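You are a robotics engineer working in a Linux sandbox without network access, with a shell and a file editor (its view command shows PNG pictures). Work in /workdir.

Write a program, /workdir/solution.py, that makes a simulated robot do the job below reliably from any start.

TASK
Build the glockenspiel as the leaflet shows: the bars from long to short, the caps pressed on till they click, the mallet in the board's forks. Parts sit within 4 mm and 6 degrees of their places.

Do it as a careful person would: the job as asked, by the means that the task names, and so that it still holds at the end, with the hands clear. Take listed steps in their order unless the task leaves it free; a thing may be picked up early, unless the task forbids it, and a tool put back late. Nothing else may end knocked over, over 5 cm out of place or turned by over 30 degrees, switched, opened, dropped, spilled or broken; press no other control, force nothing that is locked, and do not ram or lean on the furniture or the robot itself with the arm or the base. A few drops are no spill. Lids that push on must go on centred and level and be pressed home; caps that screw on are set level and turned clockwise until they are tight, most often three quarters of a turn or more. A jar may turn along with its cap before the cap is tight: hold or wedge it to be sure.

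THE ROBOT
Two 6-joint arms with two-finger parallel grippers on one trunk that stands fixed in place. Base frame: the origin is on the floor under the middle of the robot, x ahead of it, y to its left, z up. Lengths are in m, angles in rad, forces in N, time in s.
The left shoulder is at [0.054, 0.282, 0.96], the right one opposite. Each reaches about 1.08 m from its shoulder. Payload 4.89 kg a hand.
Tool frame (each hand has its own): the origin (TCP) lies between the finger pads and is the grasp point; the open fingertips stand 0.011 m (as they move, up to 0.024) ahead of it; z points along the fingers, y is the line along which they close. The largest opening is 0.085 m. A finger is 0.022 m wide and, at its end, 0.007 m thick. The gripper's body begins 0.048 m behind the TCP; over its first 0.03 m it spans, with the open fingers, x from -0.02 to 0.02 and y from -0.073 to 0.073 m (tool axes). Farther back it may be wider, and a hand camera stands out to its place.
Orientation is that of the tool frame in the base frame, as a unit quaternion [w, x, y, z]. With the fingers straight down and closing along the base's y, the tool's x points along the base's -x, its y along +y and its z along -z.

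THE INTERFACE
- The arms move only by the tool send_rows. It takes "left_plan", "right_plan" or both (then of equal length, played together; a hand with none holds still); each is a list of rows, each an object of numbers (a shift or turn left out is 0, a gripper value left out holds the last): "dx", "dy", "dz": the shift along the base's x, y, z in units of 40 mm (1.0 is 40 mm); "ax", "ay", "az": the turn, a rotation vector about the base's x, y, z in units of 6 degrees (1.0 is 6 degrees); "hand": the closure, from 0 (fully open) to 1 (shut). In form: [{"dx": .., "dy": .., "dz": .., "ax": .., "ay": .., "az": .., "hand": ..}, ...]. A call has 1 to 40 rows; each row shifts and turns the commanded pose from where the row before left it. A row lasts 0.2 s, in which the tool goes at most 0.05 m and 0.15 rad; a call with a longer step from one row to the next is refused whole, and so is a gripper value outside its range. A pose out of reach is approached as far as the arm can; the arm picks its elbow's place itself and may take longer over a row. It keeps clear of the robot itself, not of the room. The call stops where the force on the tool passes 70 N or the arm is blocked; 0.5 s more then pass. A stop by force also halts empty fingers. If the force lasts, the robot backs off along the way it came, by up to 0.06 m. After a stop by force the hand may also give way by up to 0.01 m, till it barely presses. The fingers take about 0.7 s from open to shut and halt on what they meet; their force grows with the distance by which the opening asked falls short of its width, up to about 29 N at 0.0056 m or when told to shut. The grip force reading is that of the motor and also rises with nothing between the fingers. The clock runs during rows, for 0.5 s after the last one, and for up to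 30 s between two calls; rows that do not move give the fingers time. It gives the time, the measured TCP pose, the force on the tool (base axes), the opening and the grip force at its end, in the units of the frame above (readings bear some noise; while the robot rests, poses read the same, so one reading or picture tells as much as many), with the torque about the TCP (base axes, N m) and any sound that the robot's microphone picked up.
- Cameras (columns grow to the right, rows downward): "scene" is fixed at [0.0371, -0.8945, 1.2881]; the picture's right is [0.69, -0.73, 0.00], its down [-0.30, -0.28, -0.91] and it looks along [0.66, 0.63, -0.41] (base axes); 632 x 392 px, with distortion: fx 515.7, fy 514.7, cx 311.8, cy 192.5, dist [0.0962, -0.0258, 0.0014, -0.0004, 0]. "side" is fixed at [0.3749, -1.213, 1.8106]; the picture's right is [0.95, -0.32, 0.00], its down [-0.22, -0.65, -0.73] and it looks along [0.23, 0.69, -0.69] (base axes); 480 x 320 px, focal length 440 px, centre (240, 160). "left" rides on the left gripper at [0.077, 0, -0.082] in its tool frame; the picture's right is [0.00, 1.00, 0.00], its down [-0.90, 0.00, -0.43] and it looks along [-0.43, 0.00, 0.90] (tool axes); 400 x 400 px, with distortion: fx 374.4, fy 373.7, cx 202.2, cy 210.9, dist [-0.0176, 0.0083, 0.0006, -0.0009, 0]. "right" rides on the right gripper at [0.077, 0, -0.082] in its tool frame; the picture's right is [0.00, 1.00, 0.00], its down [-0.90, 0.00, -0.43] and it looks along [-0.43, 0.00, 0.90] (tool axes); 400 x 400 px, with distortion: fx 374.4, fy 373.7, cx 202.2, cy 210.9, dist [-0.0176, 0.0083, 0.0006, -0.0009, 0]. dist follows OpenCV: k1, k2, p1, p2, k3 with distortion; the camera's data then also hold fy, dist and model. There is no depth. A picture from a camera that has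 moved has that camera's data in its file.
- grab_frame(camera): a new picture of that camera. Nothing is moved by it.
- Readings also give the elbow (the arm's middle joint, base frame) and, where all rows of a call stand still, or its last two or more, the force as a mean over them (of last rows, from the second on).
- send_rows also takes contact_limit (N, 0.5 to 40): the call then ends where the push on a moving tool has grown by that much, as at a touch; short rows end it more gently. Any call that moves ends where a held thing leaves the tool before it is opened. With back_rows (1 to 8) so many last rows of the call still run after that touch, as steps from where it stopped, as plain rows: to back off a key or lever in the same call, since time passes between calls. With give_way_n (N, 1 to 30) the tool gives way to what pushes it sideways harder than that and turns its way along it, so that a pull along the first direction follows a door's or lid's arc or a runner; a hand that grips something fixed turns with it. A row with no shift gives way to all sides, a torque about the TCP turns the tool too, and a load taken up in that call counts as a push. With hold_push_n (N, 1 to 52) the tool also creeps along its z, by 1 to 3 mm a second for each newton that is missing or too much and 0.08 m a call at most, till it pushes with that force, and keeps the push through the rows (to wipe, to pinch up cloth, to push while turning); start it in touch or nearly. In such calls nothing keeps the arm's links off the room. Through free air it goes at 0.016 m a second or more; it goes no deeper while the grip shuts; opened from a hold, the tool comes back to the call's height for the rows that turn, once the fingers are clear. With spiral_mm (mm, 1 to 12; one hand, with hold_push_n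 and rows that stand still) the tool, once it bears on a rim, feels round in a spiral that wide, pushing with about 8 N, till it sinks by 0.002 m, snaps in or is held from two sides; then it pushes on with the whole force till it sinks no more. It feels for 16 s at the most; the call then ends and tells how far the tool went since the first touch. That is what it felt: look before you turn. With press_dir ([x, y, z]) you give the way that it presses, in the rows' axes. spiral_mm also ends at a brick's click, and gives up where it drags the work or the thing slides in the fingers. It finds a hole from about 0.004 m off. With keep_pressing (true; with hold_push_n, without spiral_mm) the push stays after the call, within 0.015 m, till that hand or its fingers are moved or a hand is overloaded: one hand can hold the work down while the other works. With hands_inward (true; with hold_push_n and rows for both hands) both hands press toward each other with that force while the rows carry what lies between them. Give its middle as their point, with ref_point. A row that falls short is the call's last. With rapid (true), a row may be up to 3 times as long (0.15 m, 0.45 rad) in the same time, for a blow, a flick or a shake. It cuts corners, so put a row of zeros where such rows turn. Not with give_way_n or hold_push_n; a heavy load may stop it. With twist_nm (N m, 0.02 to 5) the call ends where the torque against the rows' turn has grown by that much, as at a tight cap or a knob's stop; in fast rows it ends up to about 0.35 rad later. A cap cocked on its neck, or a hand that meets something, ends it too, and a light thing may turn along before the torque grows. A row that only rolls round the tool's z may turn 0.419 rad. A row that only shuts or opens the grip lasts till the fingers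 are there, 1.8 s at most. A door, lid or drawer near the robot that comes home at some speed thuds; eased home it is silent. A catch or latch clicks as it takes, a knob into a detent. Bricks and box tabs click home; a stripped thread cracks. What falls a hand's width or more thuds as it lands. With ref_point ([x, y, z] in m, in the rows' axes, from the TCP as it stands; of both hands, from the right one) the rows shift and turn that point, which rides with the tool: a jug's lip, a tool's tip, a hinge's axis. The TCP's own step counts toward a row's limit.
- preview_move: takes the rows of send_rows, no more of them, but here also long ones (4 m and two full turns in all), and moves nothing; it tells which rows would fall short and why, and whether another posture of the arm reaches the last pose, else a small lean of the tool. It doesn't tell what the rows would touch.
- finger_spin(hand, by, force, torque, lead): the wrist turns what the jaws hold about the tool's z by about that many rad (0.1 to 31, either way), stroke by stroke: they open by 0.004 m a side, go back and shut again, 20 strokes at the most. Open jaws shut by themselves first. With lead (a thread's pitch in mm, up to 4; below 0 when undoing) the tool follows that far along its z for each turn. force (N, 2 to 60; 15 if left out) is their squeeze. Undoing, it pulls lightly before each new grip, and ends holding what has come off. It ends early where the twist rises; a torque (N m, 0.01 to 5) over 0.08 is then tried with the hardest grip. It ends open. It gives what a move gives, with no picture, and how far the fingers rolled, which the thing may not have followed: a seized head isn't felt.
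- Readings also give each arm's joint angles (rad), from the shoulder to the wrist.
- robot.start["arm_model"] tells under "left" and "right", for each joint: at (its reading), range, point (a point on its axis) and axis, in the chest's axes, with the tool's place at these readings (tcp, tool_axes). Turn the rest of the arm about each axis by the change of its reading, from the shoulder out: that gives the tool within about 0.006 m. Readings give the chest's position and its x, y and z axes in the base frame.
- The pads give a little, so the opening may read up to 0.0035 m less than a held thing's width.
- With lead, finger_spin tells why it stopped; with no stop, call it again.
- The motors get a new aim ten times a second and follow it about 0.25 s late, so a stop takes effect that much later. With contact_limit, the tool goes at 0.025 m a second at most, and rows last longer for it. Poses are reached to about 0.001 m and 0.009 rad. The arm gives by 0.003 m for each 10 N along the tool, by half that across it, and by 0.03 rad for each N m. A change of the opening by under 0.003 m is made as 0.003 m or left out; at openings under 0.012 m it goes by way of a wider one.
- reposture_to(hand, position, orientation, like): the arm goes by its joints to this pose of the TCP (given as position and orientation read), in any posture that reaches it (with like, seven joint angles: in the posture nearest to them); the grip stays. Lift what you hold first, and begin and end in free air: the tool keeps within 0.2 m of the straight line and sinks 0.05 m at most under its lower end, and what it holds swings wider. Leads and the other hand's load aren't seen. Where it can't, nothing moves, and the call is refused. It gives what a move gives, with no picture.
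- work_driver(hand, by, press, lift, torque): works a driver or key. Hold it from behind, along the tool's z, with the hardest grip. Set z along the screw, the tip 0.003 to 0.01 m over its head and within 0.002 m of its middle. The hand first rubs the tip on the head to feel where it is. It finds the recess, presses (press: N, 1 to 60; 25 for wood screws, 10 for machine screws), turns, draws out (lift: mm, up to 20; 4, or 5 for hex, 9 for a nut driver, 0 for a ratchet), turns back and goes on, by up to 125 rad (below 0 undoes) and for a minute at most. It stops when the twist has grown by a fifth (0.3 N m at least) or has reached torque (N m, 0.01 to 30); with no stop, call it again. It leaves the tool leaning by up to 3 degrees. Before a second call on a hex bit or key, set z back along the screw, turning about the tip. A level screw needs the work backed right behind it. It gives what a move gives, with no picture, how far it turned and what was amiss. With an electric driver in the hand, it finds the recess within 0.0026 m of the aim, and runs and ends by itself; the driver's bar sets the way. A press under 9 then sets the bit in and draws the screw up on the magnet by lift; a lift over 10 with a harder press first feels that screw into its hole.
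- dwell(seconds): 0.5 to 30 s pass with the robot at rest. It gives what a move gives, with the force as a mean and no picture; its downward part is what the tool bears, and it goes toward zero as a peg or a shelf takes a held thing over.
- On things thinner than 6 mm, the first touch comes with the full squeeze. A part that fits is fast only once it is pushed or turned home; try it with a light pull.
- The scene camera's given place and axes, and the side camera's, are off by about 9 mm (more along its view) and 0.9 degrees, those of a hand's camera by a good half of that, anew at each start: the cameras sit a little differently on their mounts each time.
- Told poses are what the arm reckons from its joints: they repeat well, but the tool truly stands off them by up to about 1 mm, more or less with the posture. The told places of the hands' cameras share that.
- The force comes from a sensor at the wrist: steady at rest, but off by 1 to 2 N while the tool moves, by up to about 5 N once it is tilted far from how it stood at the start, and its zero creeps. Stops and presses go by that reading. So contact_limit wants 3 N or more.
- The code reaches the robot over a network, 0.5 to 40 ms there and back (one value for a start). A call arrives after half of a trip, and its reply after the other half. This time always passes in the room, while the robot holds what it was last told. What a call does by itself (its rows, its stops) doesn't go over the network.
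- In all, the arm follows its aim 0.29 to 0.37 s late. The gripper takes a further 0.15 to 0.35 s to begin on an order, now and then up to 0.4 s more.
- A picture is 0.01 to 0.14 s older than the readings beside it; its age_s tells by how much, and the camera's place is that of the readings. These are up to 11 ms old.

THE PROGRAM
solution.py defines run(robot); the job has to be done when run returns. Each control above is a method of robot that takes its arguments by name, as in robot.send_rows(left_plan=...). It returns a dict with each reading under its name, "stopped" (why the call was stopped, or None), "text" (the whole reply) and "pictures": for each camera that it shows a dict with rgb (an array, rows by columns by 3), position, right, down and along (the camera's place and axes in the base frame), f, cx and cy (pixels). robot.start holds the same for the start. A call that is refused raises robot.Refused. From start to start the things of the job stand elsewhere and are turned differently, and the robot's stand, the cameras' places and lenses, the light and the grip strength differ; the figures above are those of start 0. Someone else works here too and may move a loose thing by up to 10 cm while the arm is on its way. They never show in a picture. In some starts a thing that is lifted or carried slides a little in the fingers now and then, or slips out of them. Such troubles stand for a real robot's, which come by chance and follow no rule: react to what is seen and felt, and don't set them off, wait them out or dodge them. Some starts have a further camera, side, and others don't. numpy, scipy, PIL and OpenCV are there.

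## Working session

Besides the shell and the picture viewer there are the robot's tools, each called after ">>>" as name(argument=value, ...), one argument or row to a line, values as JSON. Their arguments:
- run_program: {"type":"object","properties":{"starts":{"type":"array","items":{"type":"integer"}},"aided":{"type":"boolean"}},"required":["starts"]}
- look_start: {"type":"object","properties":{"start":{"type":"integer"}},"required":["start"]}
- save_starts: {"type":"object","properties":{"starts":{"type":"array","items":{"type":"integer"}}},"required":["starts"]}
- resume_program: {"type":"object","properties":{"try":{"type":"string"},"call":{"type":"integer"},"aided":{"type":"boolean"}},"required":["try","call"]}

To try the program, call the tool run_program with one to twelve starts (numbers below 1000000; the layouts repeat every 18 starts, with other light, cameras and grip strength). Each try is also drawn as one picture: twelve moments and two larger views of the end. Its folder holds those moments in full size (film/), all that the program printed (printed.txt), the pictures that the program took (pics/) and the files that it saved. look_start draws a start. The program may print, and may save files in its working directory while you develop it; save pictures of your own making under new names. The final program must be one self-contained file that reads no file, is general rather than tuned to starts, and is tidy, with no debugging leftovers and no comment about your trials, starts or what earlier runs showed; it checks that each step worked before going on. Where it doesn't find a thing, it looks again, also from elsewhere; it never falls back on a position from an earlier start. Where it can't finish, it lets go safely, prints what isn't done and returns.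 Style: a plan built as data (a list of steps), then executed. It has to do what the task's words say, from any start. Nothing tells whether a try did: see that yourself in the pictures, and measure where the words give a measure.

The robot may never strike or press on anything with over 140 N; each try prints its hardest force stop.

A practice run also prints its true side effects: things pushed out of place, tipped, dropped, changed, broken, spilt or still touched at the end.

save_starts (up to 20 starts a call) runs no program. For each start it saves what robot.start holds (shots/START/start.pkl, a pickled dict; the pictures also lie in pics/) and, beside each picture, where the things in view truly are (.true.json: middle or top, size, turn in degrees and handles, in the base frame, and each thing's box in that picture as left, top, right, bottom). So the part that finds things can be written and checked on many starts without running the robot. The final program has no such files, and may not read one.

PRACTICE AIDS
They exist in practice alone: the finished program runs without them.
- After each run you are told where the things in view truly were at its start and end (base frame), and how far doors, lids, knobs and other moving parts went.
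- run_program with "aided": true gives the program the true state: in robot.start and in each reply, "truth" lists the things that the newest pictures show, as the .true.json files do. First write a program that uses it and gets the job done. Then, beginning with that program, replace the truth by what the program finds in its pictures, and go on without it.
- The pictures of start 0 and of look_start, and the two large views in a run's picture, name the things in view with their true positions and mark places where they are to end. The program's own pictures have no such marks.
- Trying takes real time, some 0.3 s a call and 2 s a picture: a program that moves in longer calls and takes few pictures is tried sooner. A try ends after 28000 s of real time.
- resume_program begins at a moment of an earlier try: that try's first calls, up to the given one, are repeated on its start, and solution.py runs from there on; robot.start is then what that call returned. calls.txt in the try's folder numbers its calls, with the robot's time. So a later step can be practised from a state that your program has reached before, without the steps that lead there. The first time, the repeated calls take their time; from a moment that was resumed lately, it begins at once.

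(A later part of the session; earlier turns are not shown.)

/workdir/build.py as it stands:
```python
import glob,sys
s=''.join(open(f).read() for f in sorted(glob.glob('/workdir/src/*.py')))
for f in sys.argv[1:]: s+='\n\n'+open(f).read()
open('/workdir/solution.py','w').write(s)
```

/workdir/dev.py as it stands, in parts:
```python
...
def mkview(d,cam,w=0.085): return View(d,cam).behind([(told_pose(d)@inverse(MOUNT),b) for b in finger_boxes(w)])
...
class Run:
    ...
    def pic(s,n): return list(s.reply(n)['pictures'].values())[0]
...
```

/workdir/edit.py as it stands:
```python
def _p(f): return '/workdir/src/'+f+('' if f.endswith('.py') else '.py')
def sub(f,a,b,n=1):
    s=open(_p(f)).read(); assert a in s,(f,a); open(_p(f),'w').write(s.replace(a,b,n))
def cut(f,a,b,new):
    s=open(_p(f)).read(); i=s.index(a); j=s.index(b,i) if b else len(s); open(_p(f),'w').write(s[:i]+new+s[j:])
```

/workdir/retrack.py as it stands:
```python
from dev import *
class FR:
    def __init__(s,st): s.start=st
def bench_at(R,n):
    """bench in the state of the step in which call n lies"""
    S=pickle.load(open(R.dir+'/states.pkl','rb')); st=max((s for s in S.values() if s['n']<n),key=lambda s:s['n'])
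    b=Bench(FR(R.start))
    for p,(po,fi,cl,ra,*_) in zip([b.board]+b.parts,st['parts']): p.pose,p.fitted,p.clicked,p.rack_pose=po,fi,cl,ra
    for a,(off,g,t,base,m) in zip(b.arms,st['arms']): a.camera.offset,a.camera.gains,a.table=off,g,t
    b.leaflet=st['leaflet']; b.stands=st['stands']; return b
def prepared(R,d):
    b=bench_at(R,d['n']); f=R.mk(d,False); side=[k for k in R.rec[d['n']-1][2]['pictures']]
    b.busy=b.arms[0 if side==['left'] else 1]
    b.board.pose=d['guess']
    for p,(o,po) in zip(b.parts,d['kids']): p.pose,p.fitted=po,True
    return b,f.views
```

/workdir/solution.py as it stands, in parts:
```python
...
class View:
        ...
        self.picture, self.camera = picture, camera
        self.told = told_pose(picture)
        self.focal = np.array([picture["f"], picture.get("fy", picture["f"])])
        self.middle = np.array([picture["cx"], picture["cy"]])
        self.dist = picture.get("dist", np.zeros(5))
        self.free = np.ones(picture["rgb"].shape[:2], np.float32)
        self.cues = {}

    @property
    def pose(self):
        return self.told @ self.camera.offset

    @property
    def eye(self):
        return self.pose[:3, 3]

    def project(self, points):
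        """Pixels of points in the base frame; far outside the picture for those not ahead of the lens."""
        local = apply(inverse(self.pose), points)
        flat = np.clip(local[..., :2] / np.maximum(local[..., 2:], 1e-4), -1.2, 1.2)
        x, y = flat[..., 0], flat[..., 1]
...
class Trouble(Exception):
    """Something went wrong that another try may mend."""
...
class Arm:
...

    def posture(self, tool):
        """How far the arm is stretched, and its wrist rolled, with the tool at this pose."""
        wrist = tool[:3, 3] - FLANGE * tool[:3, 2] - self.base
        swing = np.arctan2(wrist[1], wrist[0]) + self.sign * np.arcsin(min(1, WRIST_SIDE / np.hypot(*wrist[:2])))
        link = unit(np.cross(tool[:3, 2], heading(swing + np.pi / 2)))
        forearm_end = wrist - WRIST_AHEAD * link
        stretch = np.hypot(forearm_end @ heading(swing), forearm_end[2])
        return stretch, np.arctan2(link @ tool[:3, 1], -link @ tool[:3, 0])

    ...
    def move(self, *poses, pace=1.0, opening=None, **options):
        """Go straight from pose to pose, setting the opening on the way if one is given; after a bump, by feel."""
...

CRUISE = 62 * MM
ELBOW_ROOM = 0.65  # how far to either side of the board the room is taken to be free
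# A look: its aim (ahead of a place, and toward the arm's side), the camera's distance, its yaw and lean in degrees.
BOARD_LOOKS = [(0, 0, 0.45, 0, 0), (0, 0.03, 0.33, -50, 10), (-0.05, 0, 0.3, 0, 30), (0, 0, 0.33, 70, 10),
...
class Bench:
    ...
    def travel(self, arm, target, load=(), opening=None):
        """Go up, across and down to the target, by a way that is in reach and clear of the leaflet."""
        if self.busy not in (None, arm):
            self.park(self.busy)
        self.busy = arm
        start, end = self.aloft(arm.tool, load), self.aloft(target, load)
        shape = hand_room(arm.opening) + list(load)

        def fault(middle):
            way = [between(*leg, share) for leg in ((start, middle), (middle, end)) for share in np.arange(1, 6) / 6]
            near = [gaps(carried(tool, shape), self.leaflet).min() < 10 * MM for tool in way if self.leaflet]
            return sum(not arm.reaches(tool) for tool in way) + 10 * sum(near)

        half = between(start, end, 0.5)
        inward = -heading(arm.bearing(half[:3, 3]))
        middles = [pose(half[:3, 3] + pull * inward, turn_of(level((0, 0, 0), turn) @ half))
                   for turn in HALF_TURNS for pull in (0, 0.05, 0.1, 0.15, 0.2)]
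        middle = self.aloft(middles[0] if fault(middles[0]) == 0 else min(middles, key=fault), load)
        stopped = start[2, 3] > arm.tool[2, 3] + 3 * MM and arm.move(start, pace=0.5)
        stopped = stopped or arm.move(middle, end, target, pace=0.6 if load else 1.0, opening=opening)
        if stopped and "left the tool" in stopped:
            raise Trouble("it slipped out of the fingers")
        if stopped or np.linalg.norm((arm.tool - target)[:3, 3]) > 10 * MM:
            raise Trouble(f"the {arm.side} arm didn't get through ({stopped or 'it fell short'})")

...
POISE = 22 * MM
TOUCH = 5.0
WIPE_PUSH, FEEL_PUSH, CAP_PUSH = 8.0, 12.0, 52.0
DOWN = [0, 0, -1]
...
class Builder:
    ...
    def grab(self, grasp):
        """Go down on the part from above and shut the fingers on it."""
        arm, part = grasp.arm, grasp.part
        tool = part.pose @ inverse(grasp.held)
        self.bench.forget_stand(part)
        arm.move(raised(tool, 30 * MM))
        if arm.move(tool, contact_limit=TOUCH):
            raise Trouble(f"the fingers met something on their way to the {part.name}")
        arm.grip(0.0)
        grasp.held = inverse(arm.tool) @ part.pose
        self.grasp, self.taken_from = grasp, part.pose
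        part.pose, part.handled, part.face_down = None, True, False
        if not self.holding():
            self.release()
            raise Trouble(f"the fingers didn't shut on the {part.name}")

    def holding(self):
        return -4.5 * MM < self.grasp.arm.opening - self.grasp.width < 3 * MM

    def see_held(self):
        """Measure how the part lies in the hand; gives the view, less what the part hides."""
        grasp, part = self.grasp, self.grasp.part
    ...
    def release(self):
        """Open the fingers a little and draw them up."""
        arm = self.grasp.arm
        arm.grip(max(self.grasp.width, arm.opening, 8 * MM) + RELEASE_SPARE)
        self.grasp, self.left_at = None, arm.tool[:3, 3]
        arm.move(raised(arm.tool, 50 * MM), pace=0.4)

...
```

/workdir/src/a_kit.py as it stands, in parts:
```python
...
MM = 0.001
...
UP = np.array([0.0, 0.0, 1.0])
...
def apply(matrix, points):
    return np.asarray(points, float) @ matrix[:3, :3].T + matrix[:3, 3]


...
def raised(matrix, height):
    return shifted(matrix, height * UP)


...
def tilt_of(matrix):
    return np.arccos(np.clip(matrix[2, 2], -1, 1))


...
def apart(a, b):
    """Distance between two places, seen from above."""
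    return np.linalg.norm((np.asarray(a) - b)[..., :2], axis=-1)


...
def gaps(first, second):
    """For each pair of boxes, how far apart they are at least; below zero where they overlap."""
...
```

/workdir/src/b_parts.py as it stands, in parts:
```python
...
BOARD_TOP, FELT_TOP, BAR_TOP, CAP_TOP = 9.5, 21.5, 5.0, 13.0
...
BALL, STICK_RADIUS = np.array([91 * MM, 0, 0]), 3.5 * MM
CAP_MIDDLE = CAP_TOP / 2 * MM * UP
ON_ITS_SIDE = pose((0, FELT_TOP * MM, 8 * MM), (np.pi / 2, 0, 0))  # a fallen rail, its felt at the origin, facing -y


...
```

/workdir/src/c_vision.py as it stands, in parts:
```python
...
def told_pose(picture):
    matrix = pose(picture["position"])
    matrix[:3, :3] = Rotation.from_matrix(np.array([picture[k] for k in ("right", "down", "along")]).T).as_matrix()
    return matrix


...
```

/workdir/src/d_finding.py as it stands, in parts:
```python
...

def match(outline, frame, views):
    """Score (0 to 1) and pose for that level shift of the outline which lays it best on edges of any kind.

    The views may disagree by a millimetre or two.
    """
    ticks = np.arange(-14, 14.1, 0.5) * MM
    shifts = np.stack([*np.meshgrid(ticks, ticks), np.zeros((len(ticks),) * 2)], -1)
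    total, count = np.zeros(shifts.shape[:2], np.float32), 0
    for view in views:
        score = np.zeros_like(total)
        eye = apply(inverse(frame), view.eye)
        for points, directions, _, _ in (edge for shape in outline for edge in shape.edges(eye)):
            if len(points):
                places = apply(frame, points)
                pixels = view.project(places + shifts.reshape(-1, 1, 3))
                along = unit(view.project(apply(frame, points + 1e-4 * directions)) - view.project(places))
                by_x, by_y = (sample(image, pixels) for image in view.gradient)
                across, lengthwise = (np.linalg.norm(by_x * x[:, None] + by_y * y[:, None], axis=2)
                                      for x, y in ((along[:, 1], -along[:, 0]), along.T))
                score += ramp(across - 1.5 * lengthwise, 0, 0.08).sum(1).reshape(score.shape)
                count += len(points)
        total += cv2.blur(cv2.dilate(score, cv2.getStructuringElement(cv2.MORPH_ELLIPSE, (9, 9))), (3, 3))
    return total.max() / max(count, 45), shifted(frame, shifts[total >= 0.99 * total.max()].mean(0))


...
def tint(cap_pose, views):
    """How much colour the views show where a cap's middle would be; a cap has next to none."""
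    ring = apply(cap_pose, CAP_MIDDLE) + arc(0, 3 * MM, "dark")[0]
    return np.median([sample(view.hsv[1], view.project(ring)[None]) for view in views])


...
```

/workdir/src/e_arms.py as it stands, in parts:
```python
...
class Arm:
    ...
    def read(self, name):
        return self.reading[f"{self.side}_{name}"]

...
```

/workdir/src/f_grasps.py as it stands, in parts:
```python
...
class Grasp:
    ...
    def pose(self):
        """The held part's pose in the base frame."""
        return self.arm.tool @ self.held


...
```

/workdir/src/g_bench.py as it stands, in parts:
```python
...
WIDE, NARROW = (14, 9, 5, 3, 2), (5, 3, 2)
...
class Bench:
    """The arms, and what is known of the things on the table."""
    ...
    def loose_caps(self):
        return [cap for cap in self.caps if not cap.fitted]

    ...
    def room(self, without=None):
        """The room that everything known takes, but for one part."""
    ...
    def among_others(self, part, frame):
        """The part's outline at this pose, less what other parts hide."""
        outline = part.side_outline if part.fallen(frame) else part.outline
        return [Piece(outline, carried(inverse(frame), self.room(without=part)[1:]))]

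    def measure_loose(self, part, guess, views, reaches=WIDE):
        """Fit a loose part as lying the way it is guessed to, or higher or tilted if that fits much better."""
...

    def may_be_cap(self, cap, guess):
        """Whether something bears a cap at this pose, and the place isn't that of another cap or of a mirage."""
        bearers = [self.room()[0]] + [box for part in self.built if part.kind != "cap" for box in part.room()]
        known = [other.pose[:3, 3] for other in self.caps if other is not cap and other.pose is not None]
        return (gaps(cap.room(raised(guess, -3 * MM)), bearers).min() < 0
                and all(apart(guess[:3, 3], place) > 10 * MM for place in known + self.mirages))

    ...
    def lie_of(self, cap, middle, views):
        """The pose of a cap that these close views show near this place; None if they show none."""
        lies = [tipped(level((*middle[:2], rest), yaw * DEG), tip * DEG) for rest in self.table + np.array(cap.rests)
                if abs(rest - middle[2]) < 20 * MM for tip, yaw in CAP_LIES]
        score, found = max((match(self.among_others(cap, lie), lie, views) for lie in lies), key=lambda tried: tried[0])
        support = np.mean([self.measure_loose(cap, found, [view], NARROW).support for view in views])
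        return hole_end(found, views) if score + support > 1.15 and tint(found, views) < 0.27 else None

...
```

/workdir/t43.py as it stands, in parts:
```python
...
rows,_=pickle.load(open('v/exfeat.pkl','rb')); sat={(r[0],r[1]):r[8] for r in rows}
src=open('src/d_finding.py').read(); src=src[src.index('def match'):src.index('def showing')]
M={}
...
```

```bash
cd /workdir && cp -r src src_bak_ctx7 && python3 - <<'E'
from edit import *
sub('d_finding','''def match(outline, frame, views):
    """Score (0 to 1) and pose for that level shift of the outline which lays it best on edges of any kind.

    The views may disagree by a millimetre or two.
    """''','''def match(outline, frame, views, barred):
    """Score (0 to 1) and pose for that level shift of a cap's outline which lays it best on edges of any kind.

    The views may disagree by a millimetre or two. The `barred` shifts lead to other caps.
    """''')
sub('d_finding','''    return total.max() / max(count, 45)''','''    for shift in barred:
        total[apart(shifts, shift) < CAPS_APART] = 0
    return total.max() / max(count, 45)''')
sub('b_parts','''CAP_MIDDLE = CAP_TOP / 2 * MM * UP
''','''CAP_MIDDLE = CAP_TOP / 2 * MM * UP
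CAPS_APART = 11 * MM  # two sightings nearer than this are of one cap
''')
sub('g_bench','''    def may_be_cap(self, cap, guess):''','''    def other_caps(self, cap):
        """The middles of the other caps that are known."""
        return [apply(other.pose, CAP_MIDDLE) for other in self.caps if other is not cap and other.pose is not None]

    def may_be_cap(self, cap, guess):''')
sub('g_bench','''        known = [other.pose[:3, 3] for other in self.caps if other is not cap and other.pose is not None]
        return (gaps(cap.room(raised(guess, -3 * MM)), bearers).min() < 0
                and all(apart(guess[:3, 3], place) > 10 * MM for place in known + self.mirages))''','''        return (gaps(cap.room(raised(guess, -3 * MM)), bearers).min() < 0
                and all(apart(guess[:3, 3], place) > 10 * MM for place in self.other_caps(cap) + self.mirages))''')
sub('g_bench','''        score, found = max((match(self.among_others(cap, lie), lie, views) for lie in lies), key=lambda tried: tried[0])
''','''        barred = [place - middle for place in self.other_caps(cap)]
        score, found = max((match(self.among_others(cap, lie), lie, views, barred) for lie in lies),
                           key=lambda tried: tried[0])
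''')
E
cat > t73.py <<'E'
# replay examines of a run with the present code: python3 t73.py RUN [only True ones]
from retrack import *
import re
R=Run(sys.argv[1]); L=open(R.dir+'/log.txt').read().split('\n'); gs=sorted(R.png)
def aim(n):
    p=list(R.rec[n-1][2]['pictures'].values())[0]; return apply(told_pose(p),(0,-0.08*.19,.19))
import dev
_m=match; SC=[]
def m2(*a):
    r=_m(*a); SC.append(r); return r
dev.match=m2; Bench.lie_of.__globals__['match']=m2
seen=[]
for l in L:
    m=re.match(r'examined #(\d+) \(([^|]*)\|y(\S+) t(\S+)\) (\S+) (\w+)',l)
    if not m or (len(sys.argv)>2 and m.group(6)!='True'): continue
    n=int(m.group(1)); a=aim(max(g for g in gs if g<=n)); calls=[g for g in gs if n-8<g<=n and np.linalg.norm(aim(g)-a)<0.005]
    p=np.array(m.group(2).split(),float)/1000
    if any(apart(p,s)<0.003 for s in seen): continue
    seen.append(p)
    b=bench_at(R,n); side=list(R.rec[calls[0]-1][2]['pictures'])[0]; b.busy=b.arms[side=='right']
    vs=[mkview(R.pic(c),b.busy.camera) for c in calls]
    for c in b.loose_caps: c.pose=None
    cap=b.loose_caps[-1]; SC.clear(); mid=p+CAP_MIDDLE if float(m.group(4))<5 else a
    f=b.lie_of(cap,mid,vs); sc,po=max(SC,key=lambda x:x[0])
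    sup=np.mean([b.measure_loose(cap,po,[v],NARROW).support for v in vs])
    print(n,len(vs),m.group(2),'was',m.group(5),m.group(6),'now %.2f sup %.2f tint %.2f'%(sc,sup,tint(po,vs)),f is not None,np.round(apply(po,CAP_MIDDLE)*1000,1),'tilt %.0f'%np.degrees(tilt_of(po)))
E
python3 t73.py 039_start148 1
```

```text
373 3 866.5 -236.9 728.9 was 0.94 True now 0.93 sup 0.99 tint 0.05 True [ 866.5 -237.6  735.2] tilt 0
417 3 682.7 -469.5 732.6 was 0.90 True now 0.90 sup 0.90 tint 0.02 True [ 681.5 -467.8  725.7] tilt 90
434 3 684.7 -391.5 725.9 was 1.00 True now 1.00 sup 1.00 tint 0.03 True [ 688.  -391.3  725.7] tilt 0
516 3 935.0 -489.0 719.2 was 0.89 True now 0.88 sup 0.83 tint 0.02 True [ 940.7 -491.2  725.7] tilt 90
533 3 692.4 -346.9 726.4 was 0.92 True now 0.92 sup 0.87 tint 0.04 True [ 687.3 -348.8  725.7] tilt 90
550 3 682.5 -389.2 725.9 was 1.00 True now 1.00 sup 1.00 tint 0.03 True [ 681.7 -386.   725.7] tilt 0
1004 3 812.1 -114.5 755.2 was 0.83 True now 0.39 sup 0.21 tint 0.55 False [ 825.3 -108.6  761.7] tilt 45
1626 3 792.9 -82.8 755.4 was 0.92 True now 0.42 sup 0.23 tint 0.64 False [784.8 -73.3 761.9] tilt 90
2221 3 804.0 -146.6 755.2 was 0.96 True now 0.38 sup 0.14 tint 0.74 False [ 811.8 -140.6  761.7] tilt 90
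2430 3 807.8 -15.1 755.4 was 0.86 True now 0.49 sup 0.36 tint 0.49 False [819.9 -10.8 761.9] tilt 45
2470 3 807.5 -119.1 755.2 was 0.94 True now 0.40 sup 0.26 tint 0.74 False [ 812.4 -130.5  761.7] tilt 45
2984 3 800.4 11.6 755.4 was 0.56 True now 0.43 sup 0.35 tint 0.45 False [808.7   4.9 761.9] tilt 90
```

```bash
cd /workdir && python3 - <<'E'
from edit import *
sub('g_bench','''apart(guess[:3, 3], place) > 10 * MM for place in self.other_caps''','''apart(guess[:3, 3], place) > CAPS_APART for place in self.other_caps''')
sub('g_bench','''CRUISE = 62 * MM
''','''CRUISE = 62 * MM
CARRYING_PACE = 0.3  # so that what may fall doesn't roll or tumble far
''')
sub('g_bench','pace=0.6 if load else 1.0','pace=CARRYING_PACE if load else 1.0')
sub('e_arms','''    def posture(self, tool):''','''    @property
    def burden(self):
        return -self.read("contact_force")[2]

    def posture(self, tool):''')
sub('h_build','''TOUCH = 5.0
''','''TOUCH, HEAVIEST = 5.0, 4.0
''')
sub('h_build','''        """Go down on the part from above and shut the fingers on it."""''','''        """Go down on the part from above, shut the fingers on it, and feel that it comes up alone."""''')
sub('h_build','''        arm.move(raised(tool, 30 * MM))
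        if arm.move(tool, contact_limit=TOUCH):''','''        arm.move(raised(tool, 30 * MM))
        unladen = arm.burden
        if arm.move(tool, contact_limit=TOUCH):''')
sub('h_build','''            raise Trouble(f"the fingers didn't shut on the {part.name}")
''','''            raise Trouble(f"the fingers didn't shut on the {part.name}")
        arm.move(raised(tool, 12 * MM), pace=0.3)
        if arm.burden - unladen > HEAVIEST:
            arm.move(tool, pace=0.3)
            self.release()
            raise Trouble(f"the fingers hold more than the {part.name}")
''')
E
awk 'length>120' src/*.py; python3 build.py d_log.py; python3 -c "import ast;ast.parse(open('solution.py').read())"
```

```text
(no output)
```

>>> run_program(
  starts=[148,158,159,160,161,162,163,164,165,166,167,168],
)

```text
start 148: the program ran to its end; ended at 812 s after 510 calls; force stops 0; side effects: none; picture: runs/042_start148/film.png
truly, at the start (base frame, m): glockenspiel board middle [0.856, -0.088, 0.735], turned 90.0 degrees; red felted rail middle [0.821, -0.284, 0.739], turned 2.0 degrees; green felted rail middle [0.965, -0.393, 0.736], turned -1.0 degrees; red bar middle [0.732, 0.267, 0.734], turned -90.0 degrees; orange bar middle [0.924, 0.18, 0.734], turned -109.0 degrees; yellow bar middle [0.731, 0.157, 0.734], turned -90.0 degrees; green bar middle [0.96, 0.284, 0.734], turned -109.0 degrees; teal bar middle [0.906, 0.128, 0.734], turned -109.0 degrees; blue bar middle [0.732, 0.322, 0.734], turned -90.0 degrees; purple bar middle [0.942, 0.232, 0.734], turned -109.0 degrees; pink bar middle [0.731, 0.212, 0.734], turned -90.0 degrees; mallet middle [0.679, -0.019, 0.741], turned -74.0 degrees; pin cap middle [0.668, -0.334, 0.726], turned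 -75.0 degrees; pin cap middle [0.789, -0.383, 0.726], turned -106.0 degrees; pin cap middle [0.832, -0.428, 0.726], turned 32.0 degrees; pin cap middle [0.694, -0.187, 0.726], turned -60.0 degrees
truly, at the end (base frame, m): glockenspiel board middle [0.857, -0.087, 0.735], turned 90.0 degrees; red felted rail middle [0.802, -0.088, 0.748], turned 87.0 degrees; green felted rail middle [0.877, -0.088, 0.745], turned 94.0 degrees; red bar middle [0.839, -0.199, 0.753], turned -90.0 degrees; orange bar middle [0.839, -0.167, 0.753], turned -90.0 degrees; yellow bar middle [0.839, -0.136, 0.753], turned -90.0 degrees; green bar middle [0.839, -0.105, 0.753], turned -90.0 degrees; teal bar middle [0.839, -0.071, 0.753], turned -90.0 degrees; blue bar middle [0.838, -0.04, 0.753], turned -90.0 degrees; purple bar middle [0.838, -0.008, 0.753], turned -90.0 degrees; pink bar middle [0.838, 0.025, 0.753], turned -90.0 degrees; mallet middle [0.952, -0.087, 0.746], turned 91.0 degrees; pin cap middle [0.798, -0.168, 0.763], turned -30.0 degrees; pin cap middle [0.8, -0.136, 0.763], turned -60.0 degrees; pin cap middle [0.803, -0.072, 0.763], turned 121.0 degrees; pin cap middle [0.797, -0.2, 0.763], turned -45.0 degrees
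Trying to fit the mallet: it slipped out of the fingers.

start 158: the program ran to its end; ended at 916 s after 564 calls; force stops 0; side effects: none; picture: runs/042_start158/film.png
truly, at the start (base frame, m): glockenspiel board middle [0.886, -0.045, 0.735], turned 85.0 degrees; red felted rail middle [0.843, -0.247, 0.739], turned 0.0 degrees; green felted rail middle [0.904, -0.294, 0.736], turned 3.0 degrees; red bar middle [0.765, 0.275, 0.734], turned -96.0 degrees; orange bar middle [0.971, 0.27, 0.734], turned -76.0 degrees; yellow bar middle [0.754, 0.165, 0.734], turned -96.0 degrees; green bar middle [0.945, 0.377, 0.734], turned -76.0 degrees; teal bar middle [0.983, 0.217, 0.734], turned -76.0 degrees; blue bar middle [0.771, 0.33, 0.734], turned -96.0 degrees; purple bar middle [0.958, 0.324, 0.734], turned -76.0 degrees; pink bar middle [0.76, 0.22, 0.734], turned -96.0 degrees; mallet middle [0.706, -0.037, 0.741], turned -89.0 degrees; pin cap middle [0.749, -0.463, 0.726], turned -164.0 degrees; pin cap middle [0.703, -0.387, 0.726], turned 53.0 degrees; pin cap middle [1.091, -0.394, 0.726], turned 91.0 degrees; pin cap middle [1.009, -0.446, 0.726], turned 72.0 degrees
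truly, at the end (base frame, m): glockenspiel board middle [0.888, -0.044, 0.735], turned 85.0 degrees; red felted rail middle [0.833, -0.039, 0.748], turned 82.0 degrees; green felted rail middle [0.908, -0.047, 0.745], turned 89.0 degrees; red bar middle [0.861, -0.154, 0.753], turned -95.0 degrees; orange bar middle [0.863, -0.122, 0.753], turned -95.0 degrees; yellow bar middle [0.865, -0.09, 0.753], turned -96.0 degrees; green bar middle [0.868, -0.058, 0.753], turned -95.0 degrees; teal bar middle [0.871, -0.026, 0.753], turned -95.0 degrees; blue bar middle [0.873, 0.005, 0.753], turned -96.0 degrees; purple bar middle [0.876, 0.036, 0.753], turned -96.0 degrees; pink bar middle [0.879, 0.069, 0.753], turned -96.0 degrees; mallet middle [0.982, -0.053, 0.746], turned 85.0 degrees; pin cap middle [0.845, 0.04, 0.763], turned -79.0 degrees; pin cap middle [0.835, -0.023, 0.763], turned 138.0 degrees; pin cap middle [0.84, 0.008, 0.763], turned 132.0 degrees; pin cap middle [0.849, 0.072, 0.763], turned 127.0 degrees
Trying to fit the yellow bar: the fingers didn't shut on the yellow bar.

start 159: the program ran to its end; ended at 696 s after 460 calls; force stops 0; side effects: none; picture: runs/042_start159/film.png
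truly, at the start (base frame, m): glockenspiel board middle [0.882, -0.096, 0.735], turned -105.0 degrees; red felted rail middle [0.805, -0.323, 0.739], turned -2.0 degrees; green felted rail middle [0.849, -0.373, 0.736], turned 2.0 degrees; red bar middle [0.73, 0.285, 0.734], turned -96.0 degrees; orange bar middle [0.908, 0.211, 0.734], turned -108.0 degrees; yellow bar middle [0.719, 0.175, 0.734], turned -96.0 degrees; green bar middle [0.943, 0.316, 0.734], turned -108.0 degrees; teal bar middle [0.891, 0.159, 0.734], turned -108.0 degrees; blue bar middle [0.735, 0.34, 0.734], turned -96.0 degrees; purple bar middle [0.926, 0.264, 0.734], turned -108.0 degrees; pink bar middle [0.725, 0.23, 0.734], turned -96.0 degrees; mallet middle [0.676, -0.18, 0.741], turned -98.0 degrees; pin cap middle [0.696, -0.417, 0.726], turned -54.0 degrees; pin cap middle [0.653, -0.375, 0.726], turned -25.0 degrees; pin cap middle [0.729, -0.471, 0.726], turned 100.0 degrees; pin cap middle [0.633, -0.318, 0.726], turned 139.0 degrees
truly, at the end (base frame, m): glockenspiel board middle [0.883, -0.095, 0.735], turned -105.0 degrees; red felted rail middle [0.938, -0.109, 0.748], turned 72.0 degrees; green felted rail middle [0.865, -0.089, 0.745], turned 78.0 degrees; red bar middle [0.931, 0.01, 0.753], turned -105.0 degrees; orange bar middle [0.922, -0.021, 0.753], turned -105.0 degrees; yellow bar middle [0.914, -0.052, 0.753], turned -105.0 degrees; green bar middle [0.906, -0.083, 0.753], turned -105.0 degrees; teal bar middle [0.897, -0.114, 0.753], turned -105.0 degrees; blue bar middle [0.889, -0.145, 0.753], turned -105.0 degrees; purple bar middle [0.881, -0.176, 0.753], turned -105.0 degrees; pink bar middle [0.873, -0.207, 0.753], turned -105.0 degrees; mallet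 middle [0.793, -0.07, 0.746], turned -105.0 degrees; pin cap middle [0.923, -0.154, 0.763], turned -10.0 degrees; pin cap middle [0.943, -0.093, 0.763], turned 34.0 degrees; pin cap middle [0.913, -0.185, 0.763], turned 145.0 degrees; pin cap middle [0.963, -0.033, 0.763], turned -176.0 degrees

start 160: the program ran to its end; ended at 1483 s after 571 calls; force stops 1, the hardest at 82 N; side effects: none; picture: runs/042_start160/film.png
truly, at the start (base frame, m): glockenspiel board middle [0.777, -0.079, 0.735], turned -91.0 degrees; red felted rail middle [0.766, -0.26, 0.739], turned 0.0 degrees; green felted rail middle [0.777, -0.297, 0.736], turned 0.0 degrees; red bar middle [0.666, 0.275, 0.734], turned -90.0 degrees; orange bar middle [0.869, 0.257, 0.734], turned -117.0 degrees; yellow bar middle [0.665, 0.165, 0.734], turned -90.0 degrees; green bar middle [0.918, 0.355, 0.734], turned -117.0 degrees; teal bar middle [0.844, 0.207, 0.734], turned -117.0 degrees; blue bar middle [0.667, 0.33, 0.734], turned -90.0 degrees; purple bar middle [0.893, 0.306, 0.734], turned -117.0 degrees; pink bar middle [0.666, 0.22, 0.734], turned -90.0 degrees; mallet middle [0.609, -0.029, 0.741], turned -84.0 degrees; pin cap middle [0.786, -0.355, 0.726], turned -26.0 degrees; pin cap middle [0.983, -0.326, 0.726], turned -72.0 degrees; pin cap middle [0.953, -0.086, 0.726], turned 126.0 degrees; pin cap middle [0.731, -0.433, 0.726], turned 84.0 degrees
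truly, at the end (base frame, m): glockenspiel board middle [0.779, -0.077, 0.735], turned -91.0 degrees; red felted rail middle [0.835, -0.077, 0.748], turned 86.0 degrees; green felted rail middle [0.759, -0.076, 0.745], turned -88.0 degrees; red bar middle [0.8, 0.036, 0.753], turned -91.0 degrees; orange bar middle [0.799, 0.003, 0.753], turned -91.0 degrees; yellow bar middle [0.799, -0.029, 0.753], turned -91.0 degrees; green bar middle [0.798, -0.061, 0.753], turned -91.0 degrees; teal bar middle [0.798, -0.093, 0.753], turned -91.0 degrees; blue bar middle [0.797, -0.124, 0.753], turned -91.0 degrees; purple bar middle [0.796, -0.157, 0.753], turned -91.0 degrees; pink bar middle [0.796, -0.189, 0.753], turned -91.0 degrees; mallet middle [0.685, -0.075, 0.746], turned -91.0 degrees; pin cap middle [0.838, -0.029, 0.763], turned 18.0 degrees; pin cap middle [0.836, -0.061, 0.763], turned -28.0 degrees; pin cap middle [0.829, -0.157, 0.763], turned 144.0 degrees; pin cap middle [0.834, -0.093, 0.763], turned -117.0 degrees
Trying to fit the green rail: it slipped out of the fingers.
Trying to fit the green rail: the fingers met something on their way to the green rail.
Trying to fit the green rail: the fingers met something on their way to the green rail.

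start 161: the program ran to its end; ended at 737 s after 460 calls; force stops 0; side effects: none; picture: runs/042_start161/film.png
truly, at the start (base frame, m): glockenspiel board middle [0.66, 0.467, 0.735], turned -38.0 degrees; red felted rail middle [0.826, 0.32, 0.739], turned 47.0 degrees; green felted rail middle [0.831, 0.216, 0.736], turned 39.0 degrees; red bar middle [0.315, 0.622, 0.734], turned -46.0 degrees; orange bar middle [0.498, 0.721, 0.734], turned -51.0 degrees; yellow bar middle [0.391, 0.542, 0.734], turned -46.0 degrees; green bar middle [0.429, 0.807, 0.734], turned -51.0 degrees; teal bar middle [0.532, 0.678, 0.734], turned -51.0 degrees; blue bar middle [0.277, 0.661, 0.734], turned -46.0 degrees; purple bar middle [0.464, 0.764, 0.734], turned -51.0 degrees; pink bar middle [0.353, 0.582, 0.734], turned -46.0 degrees; mallet middle [0.524, 0.318, 0.741], turned -41.0 degrees; pin cap middle [0.718, 0.177, 0.726], turned -164.0 degrees; pin cap middle [0.676, 0.215, 0.726], turned 158.0 degrees; pin cap middle [0.943, 0.163, 0.726], turned -171.0 degrees; pin cap middle [0.83, 0.015, 0.726], turned 132.0 degrees
truly, at the end (base frame, m): glockenspiel board middle [0.66, 0.467, 0.735], turned -38.0 degrees; red felted rail middle [0.695, 0.51, 0.748], turned -41.0 degrees; green felted rail middle [0.649, 0.451, 0.745], turned -34.0 degrees; red bar middle [0.584, 0.549, 0.753], turned -38.0 degrees; orange bar middle [0.609, 0.53, 0.753], turned -38.0 degrees; yellow bar middle [0.633, 0.511, 0.753], turned -38.0 degrees; green bar middle [0.658, 0.491, 0.753], turned -38.0 degrees; teal bar middle [0.684, 0.471, 0.753], turned -38.0 degrees; blue bar middle [0.709, 0.452, 0.753], turned -38.0 degrees; purple bar middle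 [0.735, 0.432, 0.753], turned -38.0 degrees; pink bar middle [0.76, 0.412, 0.753], turned -38.0 degrees; mallet middle [0.602, 0.392, 0.746], turned -38.0 degrees; pin cap middle [0.635, 0.563, 0.763], turned 173.0 degrees; pin cap middle [0.611, 0.584, 0.763], turned 166.0 degrees; pin cap middle [0.731, 0.479, 0.763], turned -179.0 degrees; pin cap middle [0.78, 0.437, 0.763], turned 124.0 degrees

start 162: the program ran to its end; ended at 887 s after 550 calls; force stops 0; side effects: none; picture: runs/042_start162/film.png
truly, at the start (base frame, m): glockenspiel board middle [0.827, -0.09, 0.735], turned -93.0 degrees; red felted rail middle [0.769, -0.329, 0.739], turned -178.0 degrees; green felted rail middle [0.881, -0.572, 0.736], turned -76.0 degrees; red bar middle [0.717, 0.245, 0.734], turned -98.0 degrees; orange bar middle [0.97, 0.206, 0.734], turned -90.0 degrees; yellow bar middle [0.701, 0.136, 0.734], turned -98.0 degrees; green bar middle [0.97, 0.316, 0.734], turned -90.0 degrees; teal bar middle [0.97, 0.151, 0.734], turned -90.0 degrees; blue bar middle [0.725, 0.299, 0.734], turned -98.0 degrees; purple bar middle [0.97, 0.261, 0.734], turned -90.0 degrees; pink bar middle [0.709, 0.19, 0.734], turned -98.0 degrees; mallet middle [0.662, -0.013, 0.741], turned -96.0 degrees; pin cap middle [0.677, -0.386, 0.726], turned -179.0 degrees; pin cap middle [0.758, -0.42, 0.726], turned -43.0 degrees; pin cap middle [0.813, -0.366, 0.726], turned -170.0 degrees; pin cap middle [0.723, -0.387, 0.726], turned 35.0 degrees
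truly, at the end (base frame, m): glockenspiel board middle [0.828, -0.089, 0.735], turned -93.0 degrees; red felted rail middle [0.884, -0.092, 0.748], turned -97.0 degrees; green felted rail middle [0.808, -0.088, 0.745], turned 90.0 degrees; red bar middle [0.853, 0.022, 0.753], turned -93.0 degrees; orange bar middle [0.851, -0.01, 0.753], turned -93.0 degrees; yellow bar middle [0.849, -0.042, 0.753], turned -93.0 degrees; green bar middle [0.847, -0.074, 0.753], turned -93.0 degrees; teal bar middle [0.845, -0.106, 0.753], turned -93.0 degrees; blue bar middle [0.844, -0.138, 0.753], turned -93.0 degrees; purple bar middle [0.842, -0.17, 0.753], turned -94.0 degrees; pink bar middle [0.84, -0.202, 0.753], turned -92.0 degrees; mallet middle [0.734, -0.084, 0.746], turned -94.0 degrees; pin cap middle [0.879, -0.14, 0.763], turned -122.0 degrees; pin cap middle [0.882, -0.108, 0.763], turned 14.0 degrees; pin cap middle [0.893, -0.012, 0.763], turned -128.0 degrees; pin cap middle [0.89, -0.044, 0.763], turned 92.0 degrees
Trying to fit the red bar's cap: it slipped out of the fingers.
Leaving a cap for later: it slipped out of the fingers.

start 163: the program ran to its end; ended at 757 s after 482 calls; force stops 0; side effects: none; picture: runs/042_start163/film.png
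truly, at the start (base frame, m): glockenspiel board middle [0.801, 0.017, 0.735], turned -85.0 degrees; red felted rail middle [0.739, -0.225, 0.739], turned -3.0 degrees; green felted rail middle [0.845, -0.268, 0.736], turned 2.0 degrees; red bar middle [0.674, 0.379, 0.734], turned -101.0 degrees; orange bar middle [0.844, 0.321, 0.734], turned -118.0 degrees; yellow bar middle [0.654, 0.271, 0.734], turned -101.0 degrees; green bar middle [0.895, 0.418, 0.734], turned -118.0 degrees; teal bar middle [0.819, 0.272, 0.734], turned -118.0 degrees; blue bar middle [0.685, 0.433, 0.734], turned -101.0 degrees; purple bar middle [0.87, 0.369, 0.734], turned -118.0 degrees; pink bar middle [0.664, 0.325, 0.734], turned -101.0 degrees; mallet middle [0.623, 0.0, 0.741], turned -86.0 degrees; pin cap middle [0.79, -0.182, 0.726], turned 96.0 degrees; pin cap middle [0.777, -0.342, 0.726], turned -106.0 degrees; pin cap middle [0.96, -0.37, 0.726], turned 145.0 degrees; pin cap middle [0.821, -0.364, 0.726], turned 6.0 degrees
truly, at the end (base frame, m): glockenspiel board middle [0.802, 0.017, 0.735], turned -85.0 degrees; red felted rail middle [0.858, 0.022, 0.748], turned 91.0 degrees; green felted rail middle [0.782, 0.016, 0.745], turned 98.0 degrees; red bar middle [0.811, 0.131, 0.753], turned -86.0 degrees; orange bar middle [0.814, 0.1, 0.753], turned -85.0 degrees; yellow bar middle [0.817, 0.067, 0.753], turned -86.0 degrees; green bar middle [0.819, 0.035, 0.753], turned -85.0 degrees; teal bar middle [0.822, 0.003, 0.753], turned -86.0 degrees; blue bar middle [0.824, -0.029, 0.753], turned -85.0 degrees; purple bar middle [0.827, -0.061, 0.753], turned -85.0 degrees; pink bar middle [0.83, -0.093, 0.753], turned -85.0 degrees; mallet middle [0.707, 0.01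, 0.746], turned -85.0 degrees; pin cap middle [0.855, 0.134, 0.763], turned 102.0 degrees; pin cap middle [0.858, 0.038, 0.763], turned -56.0 degrees; pin cap middle [0.86, -0.058, 0.763], turned -166.0 degrees; pin cap middle [0.858, 0.006, 0.763], turned 56.0 degrees

start 164: the program ran to its end; ended at 725 s after 471 calls; force stops 0; side effects: none; picture: runs/042_start164/film.png
truly, at the start (base frame, m): glockenspiel board middle [0.83, -0.084, 0.735], turned -89.0 degrees; red felted rail middle [0.614, -0.215, 0.739], turned -90.0 degrees; green felted rail middle [0.898, -0.358, 0.736], turned -173.0 degrees; red bar middle [0.712, 0.246, 0.734], turned -85.0 degrees; orange bar middle [0.913, 0.195, 0.734], turned -98.0 degrees; yellow bar middle [0.721, 0.136, 0.734], turned -85.0 degrees; green bar middle [0.928, 0.304, 0.734], turned -98.0 degrees; teal bar middle [0.905, 0.14, 0.734], turned -98.0 degrees; blue bar middle [0.708, 0.301, 0.734], turned -85.0 degrees; purple bar middle [0.92, 0.249, 0.734], turned -98.0 degrees; pink bar middle [0.716, 0.191, 0.734], turned -85.0 degrees; mallet middle [0.666, -0.065, 0.741], turned -89.0 degrees; pin cap middle [0.889, -0.482, 0.726], turned 106.0 degrees; pin cap middle [0.768, -0.456, 0.726], turned -71.0 degrees; pin cap middle [0.726, -0.472, 0.726], turned 75.0 degrees; pin cap middle [0.82, -0.27, 0.726], turned 24.0 degrees
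truly, at the end (base frame, m): glockenspiel board middle [0.832, -0.083, 0.735], turned -89.0 degrees; red felted rail middle [0.888, -0.081, 0.748], turned -92.0 degrees; green felted rail middle [0.812, -0.083, 0.745], turned -85.0 degrees; red bar middle [0.848, 0.03, 0.753], turned -89.0 degrees; orange bar middle [0.849, -0.002, 0.753], turned -89.0 degrees; yellow bar middle [0.85, -0.034, 0.753], turned -89.0 degrees; green bar middle [0.851, -0.066, 0.753], turned -89.0 degrees; teal bar middle [0.851, -0.097, 0.753], turned -89.0 degrees; blue bar middle [0.852, -0.129, 0.753], turned -89.0 degrees; purple bar middle [0.852, -0.162, 0.753], turned -89.0 degrees; pink bar middle [0.853, -0.194, 0.753], turned -89.0 degrees; mallet middle [0.737, -0.085, 0.746], turned -89.0 degrees; pin cap middle [0.887, -0.13, 0.763], turned 167.0 degrees; pin cap middle [0.888, -0.097, 0.763], turned -9.0 degrees; pin cap middle [0.886, -0.162, 0.763], turned 136.0 degrees; pin cap middle [0.89, -0.033, 0.763], turned 56.0 degrees

start 165: the program ran to its end; ended at 778 s after 486 calls; force stops 0; side effects: none; picture: runs/042_start165/film.png
truly, at the start (base frame, m): glockenspiel board middle [0.876, 0.009, 0.735], turned -96.0 degrees; red felted rail middle [0.829, -0.195, 0.739], turned -2.0 degrees; green felted rail middle [0.829, -0.28, 0.736], turned -3.0 degrees; red bar middle [0.722, 0.372, 0.734], turned -91.0 degrees; orange bar middle [0.936, 0.301, 0.734], turned -82.0 degrees; yellow bar middle [0.721, 0.262, 0.734], turned -91.0 degrees; green bar middle [0.92, 0.409, 0.734], turned -82.0 degrees; teal bar middle [0.944, 0.246, 0.734], turned -82.0 degrees; blue bar middle [0.723, 0.427, 0.734], turned -91.0 degrees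; purple bar middle [0.928, 0.355, 0.734], turned -82.0 degrees; pink bar middle [0.722, 0.317, 0.734], turned -91.0 degrees; mallet middle [0.641, -0.063, 0.741], turned -92.0 degrees; pin cap middle [0.826, -0.364, 0.726], turned -106.0 degrees; pin cap middle [0.68, -0.343, 0.726], turned -58.0 degrees; pin cap middle [0.632, -0.232, 0.726], turned 86.0 degrees; pin cap middle [0.717, -0.36, 0.726], turned 79.0 degrees
truly, at the end (base frame, m): glockenspiel board middle [0.876, 0.009, 0.735], turned -96.0 degrees; red felted rail middle [0.932, 0.004, 0.748], turned 81.0 degrees; green felted rail middle [0.856, 0.011, 0.745], turned 88.0 degrees; red bar middle [0.906, 0.12, 0.753], turned -96.0 degrees; orange bar middle [0.902, 0.088, 0.753], turned -96.0 degrees; yellow bar middle [0.899, 0.056, 0.753], turned -96.0 degrees; green bar middle [0.896, 0.024, 0.753], turned -96.0 degrees; teal bar middle [0.893, -0.008, 0.753], turned -96.0 degrees; blue bar middle [0.89, -0.039, 0.753], turned -96.0 degrees; purple bar middle [0.887, -0.072, 0.753], turned -96.0 degrees; pink bar middle [0.883, -0.103, 0.753], turned -96.0 degrees; mallet middle [0.781, 0.019, 0.746], turned -96.0 degrees; pin cap middle [0.934, 0.02, 0.763], turned -52.0 degrees; pin cap middle [0.919, -0.075, 0.763], turned -19.0 degrees; pin cap middle [0.939, 0.051, 0.763], turned 82.0 degrees; pin cap middle [0.924, -0.044, 0.763], turned 118.0 degrees

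start 166: the program ran to its end; ended at 817 s after 491 calls; force stops 0; side effects: none; picture: runs/042_start166/film.png
truly, at the start (base frame, m): glockenspiel board middle [0.856, -0.088, 0.735], turned 90.0 degrees; red felted rail middle [0.821, -0.284, 0.739], turned 2.0 degrees; green felted rail middle [0.965, -0.393, 0.736], turned -1.0 degrees; red bar middle [0.732, 0.267, 0.734], turned -90.0 degrees; orange bar middle [0.924, 0.18, 0.734], turned -109.0 degrees; yellow bar middle [0.731, 0.157, 0.734], turned -90.0 degrees; green bar middle [0.96, 0.284, 0.734], turned -109.0 degrees; teal bar middle [0.906, 0.128, 0.734], turned -109.0 degrees; blue bar middle [0.732, 0.322, 0.734], turned -90.0 degrees; purple bar middle [0.942, 0.232, 0.734], turned -109.0 degrees; pink bar middle [0.731, 0.212, 0.734], turned -90.0 degrees; mallet middle [0.679, -0.019, 0.741], turned -74.0 degrees; pin cap middle [0.668, -0.334, 0.726], turned -75.0 degrees; pin cap middle [0.789, -0.383, 0.726], turned -106.0 degrees; pin cap middle [0.832, -0.428, 0.726], turned 32.0 degrees; pin cap middle [0.694, -0.187, 0.726], turned -60.0 degrees
truly, at the end (base frame, m): glockenspiel board middle [0.857, -0.088, 0.735], turned 90.0 degrees; red felted rail middle [0.802, -0.089, 0.748], turned 87.0 degrees; green felted rail middle [0.876, -0.089, 0.745], turned 94.0 degrees; red bar middle [0.839, -0.202, 0.753], turned -90.0 degrees; orange bar middle [0.839, -0.168, 0.753], turned -90.0 degrees; yellow bar middle [0.839, -0.136, 0.753], turned -90.0 degrees; green bar middle [0.839, -0.105, 0.753], turned -90.0 degrees; teal bar middle [0.839, -0.072, 0.753], turned -90.0 degrees; blue bar middle [0.838, -0.041, 0.753], turned -90.0 degrees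; purple bar middle [0.838, -0.009, 0.753], turned -90.0 degrees; pink bar middle [0.838, 0.024, 0.753], turned -90.0 degrees; mallet middle [0.953, -0.087, 0.746], turned 91.0 degrees; pin cap middle [0.798, -0.169, 0.763], turned -29.0 degrees; pin cap middle [0.8, -0.137, 0.763], turned -61.0 degrees; pin cap middle [0.803, -0.073, 0.763], turned 122.0 degrees; pin cap middle [0.797, -0.201, 0.763], turned -44.0 degrees
Trying to fit the red rail: the red rail isn't in the hand.

start 167: the program ran to its end; ended at 807 s after 524 calls; force stops 0; side effects: none; picture: runs/042_start167/film.png
truly, at the start (base frame, m): glockenspiel board middle [0.79, -0.095, 0.735], turned -96.0 degrees; red felted rail middle [0.743, -0.314, 0.739], turned 0.0 degrees; green felted rail middle [0.728, -0.385, 0.736], turned 0.0 degrees; red bar middle [0.66, 0.23, 0.734], turned -88.0 degrees; orange bar middle [0.91, 0.205, 0.734], turned -123.0 degrees; yellow bar middle [0.664, 0.121, 0.734], turned -88.0 degrees; green bar middle [0.969, 0.297, 0.734], turned -123.0 degrees; teal bar middle [0.88, 0.159, 0.734], turned -123.0 degrees; blue bar middle [0.658, 0.285, 0.734], turned -88.0 degrees; purple bar middle [0.939, 0.251, 0.734], turned -123.0 degrees; pink bar middle [0.662, 0.175, 0.734], turned -88.0 degrees; mallet middle [0.608, -0.099, 0.741], turned -99.0 degrees; pin cap middle [0.567, -0.325, 0.726], turned -17.0 degrees; pin cap middle [0.92, -0.48, 0.726], turned 178.0 degrees; pin cap middle [0.94, -0.301, 0.726], turned 146.0 degrees; pin cap middle [0.779, -0.484, 0.726], turned 89.0 degrees
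truly, at the end (base frame, m): glockenspiel board middle [0.792, -0.095, 0.735], turned -96.0 degrees; red felted rail middle [0.848, -0.1, 0.748], turned 81.0 degrees; green felted rail middle [0.773, -0.093, 0.745], turned 87.0 degrees; red bar middle [0.823, 0.015, 0.753], turned -95.0 degrees; orange bar middle [0.819, -0.017, 0.753], turned -95.0 degrees; yellow bar middle [0.816, -0.047, 0.753], turned -95.0 degrees; green bar middle [0.812, -0.08, 0.753], turned -96.0 degrees; teal bar middle [0.809, -0.112, 0.753], turned -96.0 degrees; blue bar middle [0.806, -0.144, 0.753], turned -96.0 degrees; purple bar middle [0.802, -0.176, 0.753], turned -96.0 degrees; pink bar middle [0.799, -0.208, 0.753], turned -95.0 degrees; mallet middle [0.698, -0.085, 0.746], turned -96.0 degrees; pin cap middle [0.85, -0.084, 0.763], turned 22.0 degrees; pin cap middle [0.845, -0.116, 0.763], turned -127.0 degrees; pin cap middle [0.86, -0.021, 0.763], turned -174.0 degrees; pin cap middle [0.84, -0.147, 0.763], turned 143.0 degrees
Trying to fit the purple bar's cap: it slipped out of the fingers.

start 168: the program ran to its end; ended at 777 s after 477 calls; force stops 0; side effects: none; picture: runs/042_start168/film.png
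truly, at the start (base frame, m): glockenspiel board middle [0.79, 0.06, 0.735], turned -92.0 degrees; red felted rail middle [0.727, -0.158, 0.739], turned 0.0 degrees; green felted rail middle [0.872, -0.389, 0.736], turned 166.0 degrees; red bar middle [0.646, 0.395, 0.734], turned -89.0 degrees; orange bar middle [0.825, 0.354, 0.734], turned -88.0 degrees; yellow bar middle [0.649, 0.285, 0.734], turned -89.0 degrees; green bar middle [0.821, 0.464, 0.734], turned -88.0 degrees; teal bar middle [0.827, 0.299, 0.734], turned -88.0 degrees; blue bar middle [0.645, 0.45, 0.734], turned -89.0 degrees; purple bar middle [0.823, 0.409, 0.734], turned -88.0 degrees; pink bar middle [0.648, 0.34, 0.734], turned -89.0 degrees; mallet middle [0.6, 0.061, 0.741], turned -92.0 degrees; pin cap middle [1.002, -0.291, 0.726], turned 132.0 degrees; pin cap middle [0.698, -0.327, 0.726], turned 36.0 degrees; pin cap middle [0.645, -0.238, 0.726], turned 114.0 degrees; pin cap middle [0.935, -0.177, 0.726], turned -14.0 degrees
truly, at the end (base frame, m): glockenspiel board middle [0.791, 0.059, 0.735], turned -92.0 degrees; red felted rail middle [0.847, 0.057, 0.748], turned -96.0 degrees; green felted rail middle [0.771, 0.061, 0.745], turned -89.0 degrees; red bar middle [0.815, 0.172, 0.753], turned -93.0 degrees; orange bar middle [0.813, 0.139, 0.753], turned -93.0 degrees; yellow bar middle [0.812, 0.106, 0.753], turned -93.0 degrees; green bar middle [0.81, 0.075, 0.753], turned -93.0 degrees; teal bar middle [0.809, 0.043, 0.753], turned -93.0 degrees; blue bar middle [0.807, 0.01, 0.753], turned -93.0 degrees; purple bar middle [0.806, -0.021, 0.753], turned -94.0 degrees; pink bar middle [0.805, -0.053, 0.753], turned -93.0 degrees; mallet middle [0.697, 0.063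, 0.746], turned -93.0 degrees; pin cap middle [0.839, -0.023, 0.763], turned -170.0 degrees; pin cap middle [0.836, -0.055, 0.763], turned 79.0 degrees; pin cap middle [0.843, 0.009, 0.763], turned -175.0 degrees; pin cap middle [0.852, 0.104, 0.763], turned 28.0 degrees
```

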